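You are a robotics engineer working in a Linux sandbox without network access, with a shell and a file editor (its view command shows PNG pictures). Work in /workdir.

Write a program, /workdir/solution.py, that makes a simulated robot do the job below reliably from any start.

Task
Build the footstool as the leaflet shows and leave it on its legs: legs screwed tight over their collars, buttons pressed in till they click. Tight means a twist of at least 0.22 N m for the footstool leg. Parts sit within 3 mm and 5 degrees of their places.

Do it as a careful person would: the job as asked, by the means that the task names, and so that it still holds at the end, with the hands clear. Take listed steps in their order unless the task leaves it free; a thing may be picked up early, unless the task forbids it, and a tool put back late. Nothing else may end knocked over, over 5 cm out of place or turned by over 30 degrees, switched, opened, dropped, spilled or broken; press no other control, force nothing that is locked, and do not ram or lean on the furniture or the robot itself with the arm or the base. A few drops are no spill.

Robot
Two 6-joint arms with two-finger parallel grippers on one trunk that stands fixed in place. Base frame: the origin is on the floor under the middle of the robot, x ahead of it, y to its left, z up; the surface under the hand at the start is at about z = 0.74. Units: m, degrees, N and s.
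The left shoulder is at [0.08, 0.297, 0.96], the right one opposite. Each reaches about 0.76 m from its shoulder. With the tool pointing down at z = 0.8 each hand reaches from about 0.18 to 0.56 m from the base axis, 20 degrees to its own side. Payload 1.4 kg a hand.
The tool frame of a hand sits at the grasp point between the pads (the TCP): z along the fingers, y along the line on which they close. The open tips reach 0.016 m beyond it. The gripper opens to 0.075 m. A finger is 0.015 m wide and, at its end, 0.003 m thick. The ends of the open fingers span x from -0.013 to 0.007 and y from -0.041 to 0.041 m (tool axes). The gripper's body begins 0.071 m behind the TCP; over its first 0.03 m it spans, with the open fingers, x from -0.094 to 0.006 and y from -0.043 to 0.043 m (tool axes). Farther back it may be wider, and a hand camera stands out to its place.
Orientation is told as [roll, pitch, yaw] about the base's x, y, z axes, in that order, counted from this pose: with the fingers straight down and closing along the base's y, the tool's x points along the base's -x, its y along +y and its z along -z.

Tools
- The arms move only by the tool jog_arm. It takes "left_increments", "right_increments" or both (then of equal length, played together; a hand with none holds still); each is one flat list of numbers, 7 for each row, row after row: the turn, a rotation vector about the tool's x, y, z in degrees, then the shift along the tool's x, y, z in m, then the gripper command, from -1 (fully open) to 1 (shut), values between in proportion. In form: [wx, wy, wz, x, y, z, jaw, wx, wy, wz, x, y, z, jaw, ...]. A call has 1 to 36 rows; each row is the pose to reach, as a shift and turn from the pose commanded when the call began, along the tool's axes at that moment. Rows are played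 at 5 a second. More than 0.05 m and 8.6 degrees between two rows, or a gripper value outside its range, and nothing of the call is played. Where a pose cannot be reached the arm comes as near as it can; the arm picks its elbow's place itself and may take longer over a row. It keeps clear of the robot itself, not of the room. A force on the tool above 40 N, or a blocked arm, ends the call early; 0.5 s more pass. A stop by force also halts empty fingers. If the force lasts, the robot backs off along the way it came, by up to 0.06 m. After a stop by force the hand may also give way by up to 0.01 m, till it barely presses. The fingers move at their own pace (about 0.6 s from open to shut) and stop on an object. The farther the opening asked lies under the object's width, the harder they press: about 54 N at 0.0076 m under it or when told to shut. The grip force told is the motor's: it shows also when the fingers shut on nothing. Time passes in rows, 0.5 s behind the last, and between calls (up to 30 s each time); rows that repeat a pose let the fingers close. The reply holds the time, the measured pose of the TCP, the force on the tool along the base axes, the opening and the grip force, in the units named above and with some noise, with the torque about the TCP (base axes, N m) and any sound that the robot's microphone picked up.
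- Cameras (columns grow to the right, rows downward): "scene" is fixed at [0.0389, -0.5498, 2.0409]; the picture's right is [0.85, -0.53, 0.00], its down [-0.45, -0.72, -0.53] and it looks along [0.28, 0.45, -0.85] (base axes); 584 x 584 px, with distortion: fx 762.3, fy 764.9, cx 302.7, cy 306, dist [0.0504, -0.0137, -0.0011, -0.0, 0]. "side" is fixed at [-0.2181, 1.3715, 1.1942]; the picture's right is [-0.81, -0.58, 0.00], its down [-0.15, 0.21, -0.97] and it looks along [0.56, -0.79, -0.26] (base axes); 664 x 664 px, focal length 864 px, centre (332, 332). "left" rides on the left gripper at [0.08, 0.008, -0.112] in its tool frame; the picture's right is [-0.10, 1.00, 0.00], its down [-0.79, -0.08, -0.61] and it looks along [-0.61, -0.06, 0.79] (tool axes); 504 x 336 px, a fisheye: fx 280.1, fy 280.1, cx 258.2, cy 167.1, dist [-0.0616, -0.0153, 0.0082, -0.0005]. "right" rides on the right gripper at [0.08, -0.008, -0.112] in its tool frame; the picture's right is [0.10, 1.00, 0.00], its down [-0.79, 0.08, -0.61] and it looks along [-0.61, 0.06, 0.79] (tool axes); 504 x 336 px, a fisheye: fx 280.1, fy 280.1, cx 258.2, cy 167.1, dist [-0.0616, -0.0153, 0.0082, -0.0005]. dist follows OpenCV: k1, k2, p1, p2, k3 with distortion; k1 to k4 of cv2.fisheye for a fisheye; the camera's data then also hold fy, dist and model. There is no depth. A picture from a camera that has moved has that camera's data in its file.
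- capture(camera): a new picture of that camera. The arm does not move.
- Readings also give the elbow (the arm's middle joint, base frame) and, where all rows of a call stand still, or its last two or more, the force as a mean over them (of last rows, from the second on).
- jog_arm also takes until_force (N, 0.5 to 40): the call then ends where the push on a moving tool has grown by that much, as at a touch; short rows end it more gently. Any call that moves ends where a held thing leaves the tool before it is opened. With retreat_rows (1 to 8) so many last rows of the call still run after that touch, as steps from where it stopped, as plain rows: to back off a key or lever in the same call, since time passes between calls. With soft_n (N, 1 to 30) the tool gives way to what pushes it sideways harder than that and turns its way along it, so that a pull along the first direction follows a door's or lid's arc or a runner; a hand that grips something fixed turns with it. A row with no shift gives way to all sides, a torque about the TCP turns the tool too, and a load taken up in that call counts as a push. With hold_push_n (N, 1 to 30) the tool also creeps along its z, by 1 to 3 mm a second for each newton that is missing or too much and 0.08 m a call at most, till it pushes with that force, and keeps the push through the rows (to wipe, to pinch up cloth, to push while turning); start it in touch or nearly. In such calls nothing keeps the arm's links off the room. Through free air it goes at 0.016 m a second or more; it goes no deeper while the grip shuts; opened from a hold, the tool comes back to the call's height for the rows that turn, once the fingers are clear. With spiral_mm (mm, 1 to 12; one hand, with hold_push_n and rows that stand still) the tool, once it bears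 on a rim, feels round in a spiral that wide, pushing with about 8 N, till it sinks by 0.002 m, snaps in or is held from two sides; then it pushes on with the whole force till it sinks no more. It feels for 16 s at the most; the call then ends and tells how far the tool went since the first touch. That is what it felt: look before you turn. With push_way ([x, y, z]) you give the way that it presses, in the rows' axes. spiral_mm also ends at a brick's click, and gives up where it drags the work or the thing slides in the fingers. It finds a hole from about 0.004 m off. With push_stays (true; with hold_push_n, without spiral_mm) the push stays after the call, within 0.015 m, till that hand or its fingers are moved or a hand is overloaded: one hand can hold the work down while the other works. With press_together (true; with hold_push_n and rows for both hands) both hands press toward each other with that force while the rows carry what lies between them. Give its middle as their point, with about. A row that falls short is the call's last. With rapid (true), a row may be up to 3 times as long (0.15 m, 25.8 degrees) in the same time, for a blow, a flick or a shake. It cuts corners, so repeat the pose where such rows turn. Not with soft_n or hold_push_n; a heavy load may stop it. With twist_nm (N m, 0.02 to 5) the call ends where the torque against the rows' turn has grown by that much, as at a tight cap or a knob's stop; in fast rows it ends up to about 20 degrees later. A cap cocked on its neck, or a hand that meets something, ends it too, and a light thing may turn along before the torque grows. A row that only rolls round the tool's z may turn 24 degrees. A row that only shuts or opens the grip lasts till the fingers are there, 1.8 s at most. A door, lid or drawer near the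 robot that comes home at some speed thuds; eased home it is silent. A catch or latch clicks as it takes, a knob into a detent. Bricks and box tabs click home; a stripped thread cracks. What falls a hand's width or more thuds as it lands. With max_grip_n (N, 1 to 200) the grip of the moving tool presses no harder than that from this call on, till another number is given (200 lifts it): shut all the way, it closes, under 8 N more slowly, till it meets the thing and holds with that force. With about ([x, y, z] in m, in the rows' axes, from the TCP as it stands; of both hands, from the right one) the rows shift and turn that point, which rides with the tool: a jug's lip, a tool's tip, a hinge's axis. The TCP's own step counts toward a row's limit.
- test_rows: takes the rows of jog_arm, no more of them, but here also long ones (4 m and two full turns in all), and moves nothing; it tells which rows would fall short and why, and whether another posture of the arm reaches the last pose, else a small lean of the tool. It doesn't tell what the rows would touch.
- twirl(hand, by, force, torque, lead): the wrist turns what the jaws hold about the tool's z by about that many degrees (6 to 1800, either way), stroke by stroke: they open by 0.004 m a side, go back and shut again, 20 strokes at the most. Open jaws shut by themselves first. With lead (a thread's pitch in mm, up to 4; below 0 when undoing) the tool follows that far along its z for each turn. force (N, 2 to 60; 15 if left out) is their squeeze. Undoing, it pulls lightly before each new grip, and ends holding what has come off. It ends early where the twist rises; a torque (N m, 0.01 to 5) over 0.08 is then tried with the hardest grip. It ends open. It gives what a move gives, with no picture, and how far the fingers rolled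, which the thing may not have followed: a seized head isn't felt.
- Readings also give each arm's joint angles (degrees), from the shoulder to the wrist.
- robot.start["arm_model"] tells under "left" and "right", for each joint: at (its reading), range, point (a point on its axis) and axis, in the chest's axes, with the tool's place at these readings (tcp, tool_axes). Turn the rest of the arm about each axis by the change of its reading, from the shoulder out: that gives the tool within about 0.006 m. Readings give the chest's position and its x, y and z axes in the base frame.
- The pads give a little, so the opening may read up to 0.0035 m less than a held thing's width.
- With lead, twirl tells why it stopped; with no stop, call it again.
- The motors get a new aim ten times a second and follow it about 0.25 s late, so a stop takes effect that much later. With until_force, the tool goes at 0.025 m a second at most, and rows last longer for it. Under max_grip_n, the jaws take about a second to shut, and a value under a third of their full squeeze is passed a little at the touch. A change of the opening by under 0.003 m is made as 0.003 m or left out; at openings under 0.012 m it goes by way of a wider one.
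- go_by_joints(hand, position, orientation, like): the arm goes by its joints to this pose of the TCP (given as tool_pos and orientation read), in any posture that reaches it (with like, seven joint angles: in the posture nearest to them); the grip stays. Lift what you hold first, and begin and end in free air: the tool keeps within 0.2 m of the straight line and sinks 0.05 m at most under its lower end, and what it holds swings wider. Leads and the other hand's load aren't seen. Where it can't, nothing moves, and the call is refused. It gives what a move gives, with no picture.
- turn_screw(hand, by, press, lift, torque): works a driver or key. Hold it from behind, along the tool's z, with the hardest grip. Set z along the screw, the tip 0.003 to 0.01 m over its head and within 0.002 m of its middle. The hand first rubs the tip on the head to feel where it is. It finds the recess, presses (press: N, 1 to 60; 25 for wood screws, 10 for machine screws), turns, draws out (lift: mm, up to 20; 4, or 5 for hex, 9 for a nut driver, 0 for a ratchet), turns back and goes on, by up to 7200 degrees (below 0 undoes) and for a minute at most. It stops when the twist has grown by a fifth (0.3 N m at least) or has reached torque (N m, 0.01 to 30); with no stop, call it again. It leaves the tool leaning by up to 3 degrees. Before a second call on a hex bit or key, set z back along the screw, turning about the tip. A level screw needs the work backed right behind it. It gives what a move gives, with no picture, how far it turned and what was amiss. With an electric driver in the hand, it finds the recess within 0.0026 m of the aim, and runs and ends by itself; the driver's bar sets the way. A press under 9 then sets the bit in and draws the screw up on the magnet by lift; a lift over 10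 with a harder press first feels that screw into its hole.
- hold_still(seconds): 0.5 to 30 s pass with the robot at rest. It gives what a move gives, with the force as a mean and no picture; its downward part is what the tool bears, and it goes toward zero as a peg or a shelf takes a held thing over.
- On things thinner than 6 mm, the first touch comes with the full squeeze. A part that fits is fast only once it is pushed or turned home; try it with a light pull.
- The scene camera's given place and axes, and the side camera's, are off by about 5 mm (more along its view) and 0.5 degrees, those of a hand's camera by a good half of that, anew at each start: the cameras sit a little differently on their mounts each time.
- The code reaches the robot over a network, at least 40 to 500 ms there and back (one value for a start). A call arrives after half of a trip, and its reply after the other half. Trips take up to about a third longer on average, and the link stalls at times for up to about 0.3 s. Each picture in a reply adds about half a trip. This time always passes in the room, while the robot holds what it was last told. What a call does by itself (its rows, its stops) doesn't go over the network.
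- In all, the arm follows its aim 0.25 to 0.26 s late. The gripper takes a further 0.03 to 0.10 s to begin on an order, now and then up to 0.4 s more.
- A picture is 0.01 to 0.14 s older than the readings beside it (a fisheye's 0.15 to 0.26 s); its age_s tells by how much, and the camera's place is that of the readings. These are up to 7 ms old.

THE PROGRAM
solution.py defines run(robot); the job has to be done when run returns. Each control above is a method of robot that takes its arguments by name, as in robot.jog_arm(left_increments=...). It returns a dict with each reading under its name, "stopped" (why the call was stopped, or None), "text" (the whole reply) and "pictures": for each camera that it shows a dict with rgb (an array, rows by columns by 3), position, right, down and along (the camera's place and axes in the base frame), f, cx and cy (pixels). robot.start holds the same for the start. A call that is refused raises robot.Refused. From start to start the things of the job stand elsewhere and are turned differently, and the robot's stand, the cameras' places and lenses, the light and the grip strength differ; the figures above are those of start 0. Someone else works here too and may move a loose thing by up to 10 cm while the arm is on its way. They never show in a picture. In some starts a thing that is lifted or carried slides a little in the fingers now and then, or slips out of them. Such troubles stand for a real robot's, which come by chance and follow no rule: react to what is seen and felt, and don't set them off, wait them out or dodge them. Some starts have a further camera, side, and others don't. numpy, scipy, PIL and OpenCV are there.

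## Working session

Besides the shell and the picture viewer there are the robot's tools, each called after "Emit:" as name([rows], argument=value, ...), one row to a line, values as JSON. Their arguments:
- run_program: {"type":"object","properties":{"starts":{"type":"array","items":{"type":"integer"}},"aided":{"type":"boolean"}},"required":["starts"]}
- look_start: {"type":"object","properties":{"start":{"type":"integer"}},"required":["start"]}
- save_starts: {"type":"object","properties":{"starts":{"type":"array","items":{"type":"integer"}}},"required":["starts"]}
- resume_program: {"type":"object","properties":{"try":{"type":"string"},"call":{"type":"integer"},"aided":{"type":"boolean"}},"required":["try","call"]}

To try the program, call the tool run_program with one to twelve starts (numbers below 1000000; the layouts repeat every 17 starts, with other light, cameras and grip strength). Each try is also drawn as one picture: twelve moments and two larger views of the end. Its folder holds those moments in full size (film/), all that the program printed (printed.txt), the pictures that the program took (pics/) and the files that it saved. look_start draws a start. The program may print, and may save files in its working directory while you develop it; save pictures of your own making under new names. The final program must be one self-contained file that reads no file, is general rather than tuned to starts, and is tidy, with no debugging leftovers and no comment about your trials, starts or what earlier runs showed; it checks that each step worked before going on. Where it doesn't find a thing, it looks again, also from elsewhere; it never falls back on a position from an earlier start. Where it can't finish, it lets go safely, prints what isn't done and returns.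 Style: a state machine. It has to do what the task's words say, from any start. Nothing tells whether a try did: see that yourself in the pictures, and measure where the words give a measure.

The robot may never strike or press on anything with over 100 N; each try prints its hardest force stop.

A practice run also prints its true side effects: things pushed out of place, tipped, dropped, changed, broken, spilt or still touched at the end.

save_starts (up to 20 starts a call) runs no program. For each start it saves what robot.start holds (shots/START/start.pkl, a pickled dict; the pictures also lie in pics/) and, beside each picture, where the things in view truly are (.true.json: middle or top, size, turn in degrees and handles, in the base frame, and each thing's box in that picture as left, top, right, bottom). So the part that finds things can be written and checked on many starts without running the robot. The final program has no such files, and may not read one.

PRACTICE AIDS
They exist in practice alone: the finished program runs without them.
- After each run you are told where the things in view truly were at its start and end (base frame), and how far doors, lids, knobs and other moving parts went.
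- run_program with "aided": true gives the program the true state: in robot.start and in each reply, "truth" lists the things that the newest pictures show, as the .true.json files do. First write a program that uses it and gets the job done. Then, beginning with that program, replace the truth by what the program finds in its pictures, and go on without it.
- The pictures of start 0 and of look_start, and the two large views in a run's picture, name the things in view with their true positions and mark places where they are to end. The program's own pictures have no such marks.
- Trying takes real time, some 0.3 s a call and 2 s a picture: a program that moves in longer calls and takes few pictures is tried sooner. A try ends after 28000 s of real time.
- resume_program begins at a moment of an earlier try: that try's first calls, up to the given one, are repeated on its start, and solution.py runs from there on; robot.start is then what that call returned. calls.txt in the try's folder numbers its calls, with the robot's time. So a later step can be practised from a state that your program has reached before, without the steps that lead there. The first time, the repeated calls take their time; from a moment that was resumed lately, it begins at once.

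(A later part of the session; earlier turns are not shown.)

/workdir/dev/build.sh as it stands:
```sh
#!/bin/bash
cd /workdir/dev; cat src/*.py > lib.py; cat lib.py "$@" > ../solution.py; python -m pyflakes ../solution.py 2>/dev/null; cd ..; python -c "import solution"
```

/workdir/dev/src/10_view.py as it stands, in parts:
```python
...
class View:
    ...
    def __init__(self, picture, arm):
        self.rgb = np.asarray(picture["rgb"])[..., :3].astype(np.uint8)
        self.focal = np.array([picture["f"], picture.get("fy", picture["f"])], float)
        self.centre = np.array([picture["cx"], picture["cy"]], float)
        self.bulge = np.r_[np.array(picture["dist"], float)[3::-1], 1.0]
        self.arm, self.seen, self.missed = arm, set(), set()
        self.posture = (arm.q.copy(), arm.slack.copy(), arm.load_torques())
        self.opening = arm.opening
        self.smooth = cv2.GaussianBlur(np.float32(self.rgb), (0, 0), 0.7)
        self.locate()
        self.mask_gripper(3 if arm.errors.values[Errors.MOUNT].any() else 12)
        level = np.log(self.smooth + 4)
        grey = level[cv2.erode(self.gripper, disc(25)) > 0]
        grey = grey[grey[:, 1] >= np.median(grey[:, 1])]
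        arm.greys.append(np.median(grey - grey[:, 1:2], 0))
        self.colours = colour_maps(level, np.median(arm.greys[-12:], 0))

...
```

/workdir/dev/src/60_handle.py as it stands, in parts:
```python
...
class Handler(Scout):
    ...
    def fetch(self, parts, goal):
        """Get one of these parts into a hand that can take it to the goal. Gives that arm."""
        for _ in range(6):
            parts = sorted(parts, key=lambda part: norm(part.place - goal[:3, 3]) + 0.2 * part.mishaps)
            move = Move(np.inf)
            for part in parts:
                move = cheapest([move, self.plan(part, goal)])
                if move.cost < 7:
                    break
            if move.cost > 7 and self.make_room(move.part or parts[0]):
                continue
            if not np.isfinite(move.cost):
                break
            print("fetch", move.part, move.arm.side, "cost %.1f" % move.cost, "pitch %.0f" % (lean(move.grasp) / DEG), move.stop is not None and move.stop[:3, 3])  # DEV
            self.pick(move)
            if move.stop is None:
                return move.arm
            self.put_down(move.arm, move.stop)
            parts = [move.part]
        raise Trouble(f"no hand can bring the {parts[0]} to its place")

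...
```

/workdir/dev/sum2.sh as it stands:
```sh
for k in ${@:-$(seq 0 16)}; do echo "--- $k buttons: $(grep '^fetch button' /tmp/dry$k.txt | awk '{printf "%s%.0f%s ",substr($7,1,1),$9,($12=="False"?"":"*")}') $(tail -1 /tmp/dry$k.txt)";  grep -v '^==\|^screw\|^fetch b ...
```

```bash
cd /workdir/dev; sed -i 's/self.arm, self.seen, self.missed = arm, set(), set()/self.arm, self.seen, self.missed = arm, {}, set()/' src/10_view.py; sed -i 's/lean(move.grasp)/lean(move.grasp.open)/' src/60_handle.py; ./build.sh t_dev.py; time BEGIN=turn_over UNTIL=slats python fake.py 0 1 3 4 5 6 7 8 9 10 12 14 15 16; bash sum2.sh 0 1 3 4 5 6 7 8 9 10 12 14 15 16
```

```text
--- 0 buttons:  
Traceback (most recent call last):;  File "/workdir/dev/fake.py", line 44, in one;    try: im=dry(k,os.environ.get('UNTIL'),None,os.environ.get('BEGIN','clear_bench'))[1];            ~~~^^^^^^^^^^^^^^^^^^^^^^^^^^^^^^^^^^^^^^^^^^^^^^^^^^^^^^^^^^^^^^^^^^^^^^;  File "/workdir/dev/fake.py", line 33, in dry;    CFG['k']=k; j=job_of(k) if begin=='clear_bench' else load('/workdir/dev/jobs/%d_%s.pkl;                                                         ~~~~^^^^^^^^^^^^^^^^^^^^^^^^^^^^^;  File "<string>", line 26, in load;TypeError: Move.__new__() takes from 2 to 7 positional arguments but 8 were given;
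--- 1 buttons:  
Traceback (most recent call last):;  File "/workdir/dev/fake.py", line 44, in one;    try: im=dry(k,os.environ.get('UNTIL'),None,os.environ.get('BEGIN','clear_bench'))[1];            ~~~^^^^^^^^^^^^^^^^^^^^^^^^^^^^^^^^^^^^^^^^^^^^^^^^^^^^^^^^^^^^^^^^^^^^^^;  File "/workdir/dev/fake.py", line 33, in dry;    CFG['k']=k; j=job_of(k) if begin=='clear_bench' else load('/workdir/dev/jobs/%d_%s.pkl;                                                         ~~~~^^^^^^^^^^^^^^^^^^^^^^^^^^^^^;  File "<string>", line 26, in load;TypeError: Move.__new__() takes from 2 to 7 positional arguments but 8 were given;
--- 3 buttons:  
Traceback (most recent call last):;  File "/workdir/dev/fake.py", line 44, in one;    try: im=dry(k,os.environ.get('UNTIL'),None,os.environ.get('BEGIN','clear_bench'))[1];            ~~~^^^^^^^^^^^^^^^^^^^^^^^^^^^^^^^^^^^^^^^^^^^^^^^^^^^^^^^^^^^^^^^^^^^^^^;  File "/workdir/dev/fake.py", line 33, in dry;    CFG['k']=k; j=job_of(k) if begin=='clear_bench' else load('/workdir/dev/jobs/%d_%s.pkl;                                                         ~~~~^^^^^^^^^^^^^^^^^^^^^^^^^^^^^;  File "<string>", line 26, in load;TypeError: Move.__new__() takes from 2 to 7 positional arguments but 8 were given;
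--- 4 buttons:  
Traceback (most recent call last):;  File "/workdir/dev/fake.py", line 44, in one;    try: im=dry(k,os.environ.get('UNTIL'),None,os.environ.get('BEGIN','clear_bench'))[1];            ~~~^^^^^^^^^^^^^^^^^^^^^^^^^^^^^^^^^^^^^^^^^^^^^^^^^^^^^^^^^^^^^^^^^^^^^^;  File "/workdir/dev/fake.py", line 33, in dry;    CFG['k']=k; j=job_of(k) if begin=='clear_bench' else load('/workdir/dev/jobs/%d_%s.pkl;                                                         ~~~~^^^^^^^^^^^^^^^^^^^^^^^^^^^^^;  File "<string>", line 26, in load;TypeError: Move.__new__() takes from 2 to 7 positional arguments but 8 were given;
--- 5 buttons:  
Traceback (most recent call last):;  File "/workdir/dev/fake.py", line 44, in one;    try: im=dry(k,os.environ.get('UNTIL'),None,os.environ.get('BEGIN','clear_bench'))[1];            ~~~^^^^^^^^^^^^^^^^^^^^^^^^^^^^^^^^^^^^^^^^^^^^^^^^^^^^^^^^^^^^^^^^^^^^^^;  File "/workdir/dev/fake.py", line 33, in dry;    CFG['k']=k; j=job_of(k) if begin=='clear_bench' else load('/workdir/dev/jobs/%d_%s.pkl;                                                         ~~~~^^^^^^^^^^^^^^^^^^^^^^^^^^^^^;  File "<string>", line 26, in load;TypeError: Move.__new__() takes from 2 to 7 positional arguments but 8 were given;
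--- 6 buttons:  
Traceback (most recent call last):;  File "/workdir/dev/fake.py", line 44, in one;    try: im=dry(k,os.environ.get('UNTIL'),None,os.environ.get('BEGIN','clear_bench'))[1];            ~~~^^^^^^^^^^^^^^^^^^^^^^^^^^^^^^^^^^^^^^^^^^^^^^^^^^^^^^^^^^^^^^^^^^^^^^;  File "/workdir/dev/fake.py", line 33, in dry;    CFG['k']=k; j=job_of(k) if begin=='clear_bench' else load('/workdir/dev/jobs/%d_%s.pkl;                                                         ~~~~^^^^^^^^^^^^^^^^^^^^^^^^^^^^^;  File "<string>", line 26, in load;TypeError: Move.__new__() takes from 2 to 7 positional arguments but 8 were given;
--- 7 buttons:  
Traceback (most recent call last):;  File "/workdir/dev/fake.py", line 44, in one;    try: im=dry(k,os.environ.get('UNTIL'),None,os.environ.get('BEGIN','clear_bench'))[1];            ~~~^^^^^^^^^^^^^^^^^^^^^^^^^^^^^^^^^^^^^^^^^^^^^^^^^^^^^^^^^^^^^^^^^^^^^^;  File "/workdir/dev/fake.py", line 33, in dry;    CFG['k']=k; j=job_of(k) if begin=='clear_bench' else load('/workdir/dev/jobs/%d_%s.pkl;                                                         ~~~~^^^^^^^^^^^^^^^^^^^^^^^^^^^^^;  File "<string>", line 26, in load;TypeError: Move.__new__() takes from 2 to 7 positional arguments but 8 were given;
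--- 8 buttons:  
Traceback (most recent call last):;  File "/workdir/dev/fake.py", line 44, in one;    try: im=dry(k,os.environ.get('UNTIL'),None,os.environ.get('BEGIN','clear_bench'))[1];            ~~~^^^^^^^^^^^^^^^^^^^^^^^^^^^^^^^^^^^^^^^^^^^^^^^^^^^^^^^^^^^^^^^^^^^^^^;  File "/workdir/dev/fake.py", line 33, in dry;    CFG['k']=k; j=job_of(k) if begin=='clear_bench' else load('/workdir/dev/jobs/%d_%s.pkl;                                                         ~~~~^^^^^^^^^^^^^^^^^^^^^^^^^^^^^;  File "<string>", line 26, in load;TypeError: Move.__new__() takes from 2 to 7 positional arguments but 8 were given;
--- 9 buttons:  
Traceback (most recent call last):;  File "/workdir/dev/fake.py", line 44, in one;    try: im=dry(k,os.environ.get('UNTIL'),None,os.environ.get('BEGIN','clear_bench'))[1];            ~~~^^^^^^^^^^^^^^^^^^^^^^^^^^^^^^^^^^^^^^^^^^^^^^^^^^^^^^^^^^^^^^^^^^^^^^;  File "/workdir/dev/fake.py", line 33, in dry;    CFG['k']=k; j=job_of(k) if begin=='clear_bench' else load('/workdir/dev/jobs/%d_%s.pkl;                                                         ~~~~^^^^^^^^^^^^^^^^^^^^^^^^^^^^^;  File "<string>", line 26, in load;TypeError: Move.__new__() takes from 2 to 7 positional arguments but 8 were given;
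--- 10 buttons:  
Traceback (most recent call last):;  File "/workdir/dev/fake.py", line 44, in one;    try: im=dry(k,os.environ.get('UNTIL'),None,os.environ.get('BEGIN','clear_bench'))[1];            ~~~^^^^^^^^^^^^^^^^^^^^^^^^^^^^^^^^^^^^^^^^^^^^^^^^^^^^^^^^^^^^^^^^^^^^^^;  File "/workdir/dev/fake.py", line 33, in dry;    CFG['k']=k; j=job_of(k) if begin=='clear_bench' else load('/workdir/dev/jobs/%d_%s.pkl;                                                         ~~~~^^^^^^^^^^^^^^^^^^^^^^^^^^^^^;  File "<string>", line 26, in load;TypeError: Move.__new__() takes from 2 to 7 positional arguments but 8 were given;
--- 12 buttons:  
Traceback (most recent call last):;  File "/workdir/dev/fake.py", line 44, in one;    try: im=dry(k,os.environ.get('UNTIL'),None,os.environ.get('BEGIN','clear_bench'))[1];            ~~~^^^^^^^^^^^^^^^^^^^^^^^^^^^^^^^^^^^^^^^^^^^^^^^^^^^^^^^^^^^^^^^^^^^^^^;  File "/workdir/dev/fake.py", line 33, in dry;    CFG['k']=k; j=job_of(k) if begin=='clear_bench' else load('/workdir/dev/jobs/%d_%s.pkl;                                                         ~~~~^^^^^^^^^^^^^^^^^^^^^^^^^^^^^;  File "<string>", line 26, in load;TypeError: Move.__new__() takes from 2 to 7 positional arguments but 8 were given;
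--- 14 buttons:  
Traceback (most recent call last):;  File "/workdir/dev/fake.py", line 44, in one;    try: im=dry(k,os.environ.get('UNTIL'),None,os.environ.get('BEGIN','clear_bench'))[1];            ~~~^^^^^^^^^^^^^^^^^^^^^^^^^^^^^^^^^^^^^^^^^^^^^^^^^^^^^^^^^^^^^^^^^^^^^^;  File "/workdir/dev/fake.py", line 33, in dry;    CFG['k']=k; j=job_of(k) if begin=='clear_bench' else load('/workdir/dev/jobs/%d_%s.pkl;                                                         ~~~~^^^^^^^^^^^^^^^^^^^^^^^^^^^^^;  File "<string>", line 26, in load;TypeError: Move.__new__() takes from 2 to 7 positional arguments but 8 were given;
--- 15 buttons:  
Traceback (most recent call last):;  File "/workdir/dev/fake.py", line 44, in one;    try: im=dry(k,os.environ.get('UNTIL'),None,os.environ.get('BEGIN','clear_bench'))[1];            ~~~^^^^^^^^^^^^^^^^^^^^^^^^^^^^^^^^^^^^^^^^^^^^^^^^^^^^^^^^^^^^^^^^^^^^^^;  File "/workdir/dev/fake.py", line 33, in dry;    CFG['k']=k; j=job_of(k) if begin=='clear_bench' else load('/workdir/dev/jobs/%d_%s.pkl;                                                         ~~~~^^^^^^^^^^^^^^^^^^^^^^^^^^^^^;  File "<string>", line 26, in load;TypeError: Move.__new__() takes from 2 to 7 positional arguments but 8 were given;
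--- 16 buttons:  
Traceback (most recent call last):;  File "/workdir/dev/fake.py", line 44, in one;    try: im=dry(k,os.environ.get('UNTIL'),None,os.environ.get('BEGIN','clear_bench'))[1];            ~~~^^^^^^^^^^^^^^^^^^^^^^^^^^^^^^^^^^^^^^^^^^^^^^^^^^^^^^^^^^^^^^^^^^^^^^;  File "/workdir/dev/fake.py", line 33, in dry;    CFG['k']=k; j=job_of(k) if begin=='clear_bench' else load('/workdir/dev/jobs/%d_%s.pkl;                                                         ~~~~^^^^^^^^^^^^^^^^^^^^^^^^^^^^^;  File "<string>", line 26, in load;TypeError: Move.__new__() takes from 2 to 7 positional arguments but 8 were given;
real	0m0.372s
user	0m0.346s
sys	0m0.043s
```

```bash
cd /workdir/dev && wc -l src/*.py t_dev.py fake.py && cat cfg.py && cat build.sh && cat t_dev.py && nproc
```

```text
   263 src/00_head.py
   259 src/05_parts.py
   154 src/10_view.py
   199 src/20_belief.py
   144 src/25_trace.py
   143 src/30_world.py
   184 src/35_search.py
   208 src/40_arm.py
   152 src/50_plan.py
   148 src/55_scout.py
   507 src/60_handle.py
   114 src/65_screw.py
   145 src/70_turn.py
    79 src/75_pad.py
   229 src/90_job.py
    80 t_dev.py
    48 fake.py
  3056 total
runs=['020']; until=None; limit=2100; short=True
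#!/bin/bash
cd /workdir/dev; cat src/*.py > lib.py; cat lib.py "$@" > ../solution.py; python -m pyflakes ../solution.py 2>/dev/null; cd ..; python -c "import solution"


# ---- DEV helpers
import pickle, time, glob, builtins, traceback
np.set_printoptions(precision=2,suppress=True,linewidth=190)
U6=np.repeat([MM,DEG],3)
LOG=open('log.txt','w')
def print(*a,**k):
    builtins.print(*a,file=LOG,flush=True)
class Rec:
    def __init__(s,r,n=0): s.r=r; s.n=n; s.start=r.start; s.Refused=r.Refused; s.truth=r.start.get('truth'); s.t=r.start.get('time',0)
    def __getattr__(s,n):
        def f(**k):
            s.n+=1
            x=getattr(s.r,n)(**k); s.truth=x.get('truth',s.truth); s.t=x.get('time',s.t); return x
        return f
def dump(obj,path):
    names={id(v):k for k,v in globals().items() if (isinstance(v,type) and v.__module__==__name__) or isinstance(v,(Shape,np.ndarray))}
    class P(pickle.Pickler):
        def persistent_id(s,o): return 'ROBOT' if isinstance(o,Rec) else names.get(id(o))
    with open(path,'wb') as f: P(f,4).dump(obj)
def load(path,robot=None):
    class U(pickle.Unpickler):
        def persistent_load(s,k): return robot if k=='ROBOT' else globals()[k]
    Part.turned=0.0
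    x=U(open(path,'rb')).load(); w=(x[0] if isinstance(x,tuple) else x).world
    w.kit={**KIT,**getattr(w,'kit',{})}; w.__dict__.setdefault('stranded',[]); (x[0] if isinstance(x,tuple) else x).__dict__.setdefault('watcher',None)
    return x
class Halt(Exception): pass
CFG=dict(until=None,limit=1e9)
def checkpoint(job,state):
    r=job.arms[0].robot; r.hold_still(seconds=.5); v=job.__dict__.pop('view',None)
    dump((job,state),'state_%d_%.1f.pkl'%(r.n,r.t)); job.view=v
    print('=== %s call %d t %.0f cpu %.0f'%(state,r.n,r.t,time.process_time()))
    CFG['last']=(state,r.n,r.t)
    if state==CFG['until'] or time.time()-CFG['t0']>CFG['limit']: raise Halt
def keep_view(job,a):
    v=job.view; s,c=v.smooth,v.colours; v.smooth=v.colours=None
    dump(job,'look%03d.pkl'%a.robot.n); v.smooth,v.colours=s,c
    return a.pose
def revive(path):
    job=load(path); v=job.view; v.smooth=cv2.GaussianBlur(np.float32(v.rgb),(0,0),0.7)
    v.colours=colour_maps(np.log(v.smooth+4),np.median(v.arm.greys[-12:],0)); return job
def log_view(job,a,before):
    v=job.view; n=a.robot.n
    print(' see',n,a.side[0],gap(before,a.pose)[:3]/MM,' '.join('%s%s:%.2f/%.0f'%('' if t.ok else '!',p.shape.name.split()[-1][:3],t.match,getattr(t,'surprise',-1)) for p,t in v.traces.items() if not t.ok or t.surprise>25 or p is a.held))
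    z=2; im=cv2.resize(np.clip(v.rgb*min(2.2,200/np.percentile(v.rgb,97)),0,255).astype(np.uint8),None,fx=z,fy=z,interpolation=cv2.INTER_CUBIC)
    for p,t in v.traces.items():
        if len(t.points):
            for u in v.project(carry(p.pose,t.points)): cv2.circle(im,tuple(np.round(((u+.5)*z-.5)*16).astype(int)),10,(0,255,0) if t.ok else (255,0,0),-1,cv2.LINE_AA,4)
    cv2.imwrite('o%03d.jpg'%n,im[...,::-1],[cv2.IMWRITE_JPEG_QUALITY,90])
def true_of(robot,name):
    return [t for t in getattr(robot,'truth',None) or [] if name in t['name']]
def true_gap(s):
    a,b=true_of(s.arm.robot,'pad'),true_of(s.arm.robot,'frame')
    return 'true %s yaw %.0f tilt %s'%((np.array(a[0]['centre'])-b[0]['centre'])*1000,wrap(a[0]['yaw']-b[0]['yaw'],180),a[0].get('tilt')) if a and b else ''
def shortcut():
    # no collars, one stroke a leg
    SEATS[COLLAR]=SEATS[COLLAR][:0]
    up=[shifted(s,-0.0038*Z) for s in SEATS[LEG]]
    STOOL.__init__('stool',FRAME,[(LEG,s) for s in up]); FOOTSTOOL.__init__('footstool',PAD,[(sh,inv(SEATS[PAD][0])@T) for sh,T in STOOL.pieces])
    old=Screwing.stroke
    def stroke(s):
        old(s); s.leg.fast=s.leg.turned>190*DEG
    Screwing.stroke=stroke
def begin(robot):
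    CFG['t0']=time.time(); exec(open('/workdir/dev/cfg.py').read(),CFG)
    if CFG.get('short'): shortcut()
    if not robot.start.get('time'): return Job(Rec(robot)),'survey'
    F=[f for r in CFG['runs'] for f in glob.glob('/workdir/runs/%s*/state_*.pkl'%r)]
    F=[f for f in F if abs(float(f[:-4].split('_')[-1])-robot.start['time'])<3]
    def off(f): return abs(float(f[:-4].split('_')[-1])-robot.start['time'])*.001+sum(norm(np.subtract(a.reply[a.side+'_tool_pos'],robot.start[a.side+'_tool_pos'])) for a in load(f)[0].arms)
    f=min(F,key=off); builtins.print('resumed',f,'%.4f'%off(f))
    return load(f,Rec(robot,int(f.split('_')[-2])))
def run(robot):
    job,state=begin(robot)
    try: globals().get('experiment',lambda j,s:j.run(s))(job,state)
    except Halt: pass
    except Exception: print(traceback.format_exc()); builtins.print(traceback.format_exc()[-600:])
    builtins.print('ended',CFG.get('last'),'t',job.arms[0].robot.t,'real %.0f cpu %.0f'%(time.time()-CFG['t0'],time.process_time()))
2
```

```bash
cd /workdir/dev && cat fake.py && cat sum1.sh sum2.sh tr.sh
```

```text
# kinematic dry run of the whole job
exec(open('/workdir/dev/jobs.py').read())
import types
OUT=[]
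def print(*a,**k):
    if str(a[0]).split()[0] not in ('grip','grasp','nudge','feel','in','lowered','released','put','stroke','tighten','frame','lifted','seen','pad','bearing','rubbed','press'): OUT.append(' '.join(map(str,a)))
def checkpoint(job,state):
    if state!=CFG.get('st'): OUT.append('== %s cpu %.0f t %.0f'%(state,time.process_time()-CFG['c0'],CFG['t']))
    if state!=CFG.get('st') and state in ('turn_over','slats','pad','buttons'):
        v=job.__dict__.pop('view',None); dump(job,'/workdir/dev/jobs/%d_%s.pkl'%(CFG['k'],state)); job.view=v
    CFG['st']=state
    CFG['n']=CFG.get('n',0)*(state==CFG.get('s0'))+1; CFG['s0']=state
    if state==CFG['until'] or state=='turn_over' and CFG['n']>4: raise Halt
def follow(s,postures,rest=2,jaw=None,burden=None,free=True,**o):
    if burden is not None: s.burden=burden
    for _ in range(3): s.q=s.q+postures[-1]-s.posture
    if jaw is not None: s.opening=s.jaw=np.ravel(jaw)[-1]
    s.reply['stopped']=None; CFG['t']+=.2*(len(postures)+rest)+.8
def grip(s,o,**k): s.jaw=o; s.opening=o or CFG['w']; CFG['t']+=1.8
Arm.follow,Arm.grip=follow,grip; Arm.clicked=lambda s:True
def look(s,arm,*w): s.view=types.SimpleNamespace(seen=dict.fromkeys(s.world.parts,1),missed=set()); CFG['t']+=.5; return True
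Scout.look=look
_pick=Handler.pick
def pick(s,m):
    CFG['w']=m.width
    if m.stop is not None: CFG['ex'].append((m.part.shape,m.stop,(0,0,255) if abs(m.stop[2,2])<.5 else (0,160,0) if m.stop[2,2]>0 else (255,0,255)))
    if m.part.shape is PAD: CFG['h'].append((m.part.pose@m.grasp.open,(255,0,0))); CFG['ex'].append((PAD,m.part.pose,(255,0,0)))
    _pick(s,m)
Handler.pick=pick
def stroke(s): s.sweep(s.first); s.sweep(s.last); CFG['t']+=9.5*1500*DEG/(s.first-s.last); s.leg.fast=True
Screwing.stroke=stroke
def dry(k,until=None,prep=None,begin='clear_bench'):
    CFG['k']=k; j=job_of(k) if begin=='clear_bench' else load('/workdir/dev/jobs/%d_%s.pkl'%(k,begin)); OUT.clear(); CFG.update(until=until,c0=time.process_time(),t=0,ex=[],h=[],st=None)
    for a in j.arms: a.robot=types.SimpleNamespace(Refused=FloatingPointError); a.reply={a.side+'_grip_force':0}
    if prep: prep(j)
    j0=job_of(k) if begin=='clear_bench' else load('/workdir/dev/jobs/%d_%s.pkl'%(k,begin))
    try: j.run(begin)
    except Halt: pass
    CFG['until']=None; checkpoint(j,'end')
    return j,plan_view(j0,CFG['ex'],CFG['h'],z=260)
if __name__=='__main__':
    from multiprocessing import Pool
    def one(k):
        try: im=dry(k,os.environ.get('UNTIL'),None,os.environ.get('BEGIN','clear_bench'))[1]
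        except Exception: OUT.append(traceback.format_exc()); im=plan_view(job_of(k),z=260)
        open('/tmp/dry%d.txt'%k,'w').write('\n'.join(OUT)+'\n'); return im
    ks=[int(a) for a in sys.argv[1:]] or range(17)
    with __import__('multiprocessing').get_context('fork').Pool(2) as p: sheet(p.map(one,ks,1),5)
for k in ${@:-$(seq 0 16)}; do echo "--- $k b$(grep -c 'shift button' /tmp/dry$k.txt) s$(grep -c 'shift slat' /tmp/dry$k.txt) relay $(grep '^fetch' /tmp/dry$k.txt | grep -vc False) pitches $(grep '^screw' /tmp/dry$k.txt | awk '{printf "%s%d:%d ",substr($2,1,1),$3,$4-$5}') $(grep '== turn' /tmp/dry$k.txt)"; grep -v '^fetch\|^screw\|^==\|shift button\|shift slat' /tmp/dry$k.txt | cut -c1-120 | head -4; done
for k in ${@:-$(seq 0 16)}; do echo "--- $k buttons: $(grep '^fetch button' /tmp/dry$k.txt | awk '{printf "%s%.0f%s ",substr($7,1,1),$9,($12=="False"?"":"*")}') $(tail -1 /tmp/dry$k.txt)";  grep -v '^==\|^screw\|^fetch button\|^fetch collar\|^fetch leg\|shift button\|shift slat\|shift frame' /tmp/dry$k.txt | sed 's/ at .[^]]*]//;s/shift stool//;s/fetch //;s/ False//;s/cost //'| cut -c1-90 | uniq | head -9 | tr '\n' ';'; echo; done
# troubles of a run
for d in /workdir/runs/$1_*; do echo "--- $(basename $d)"; grep -E '^[a-z_]+: |^STOP|^lost|Error' $d/log.txt | cut -c1-${2:-130} | uniq -c | head -${3:-9}; done
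```

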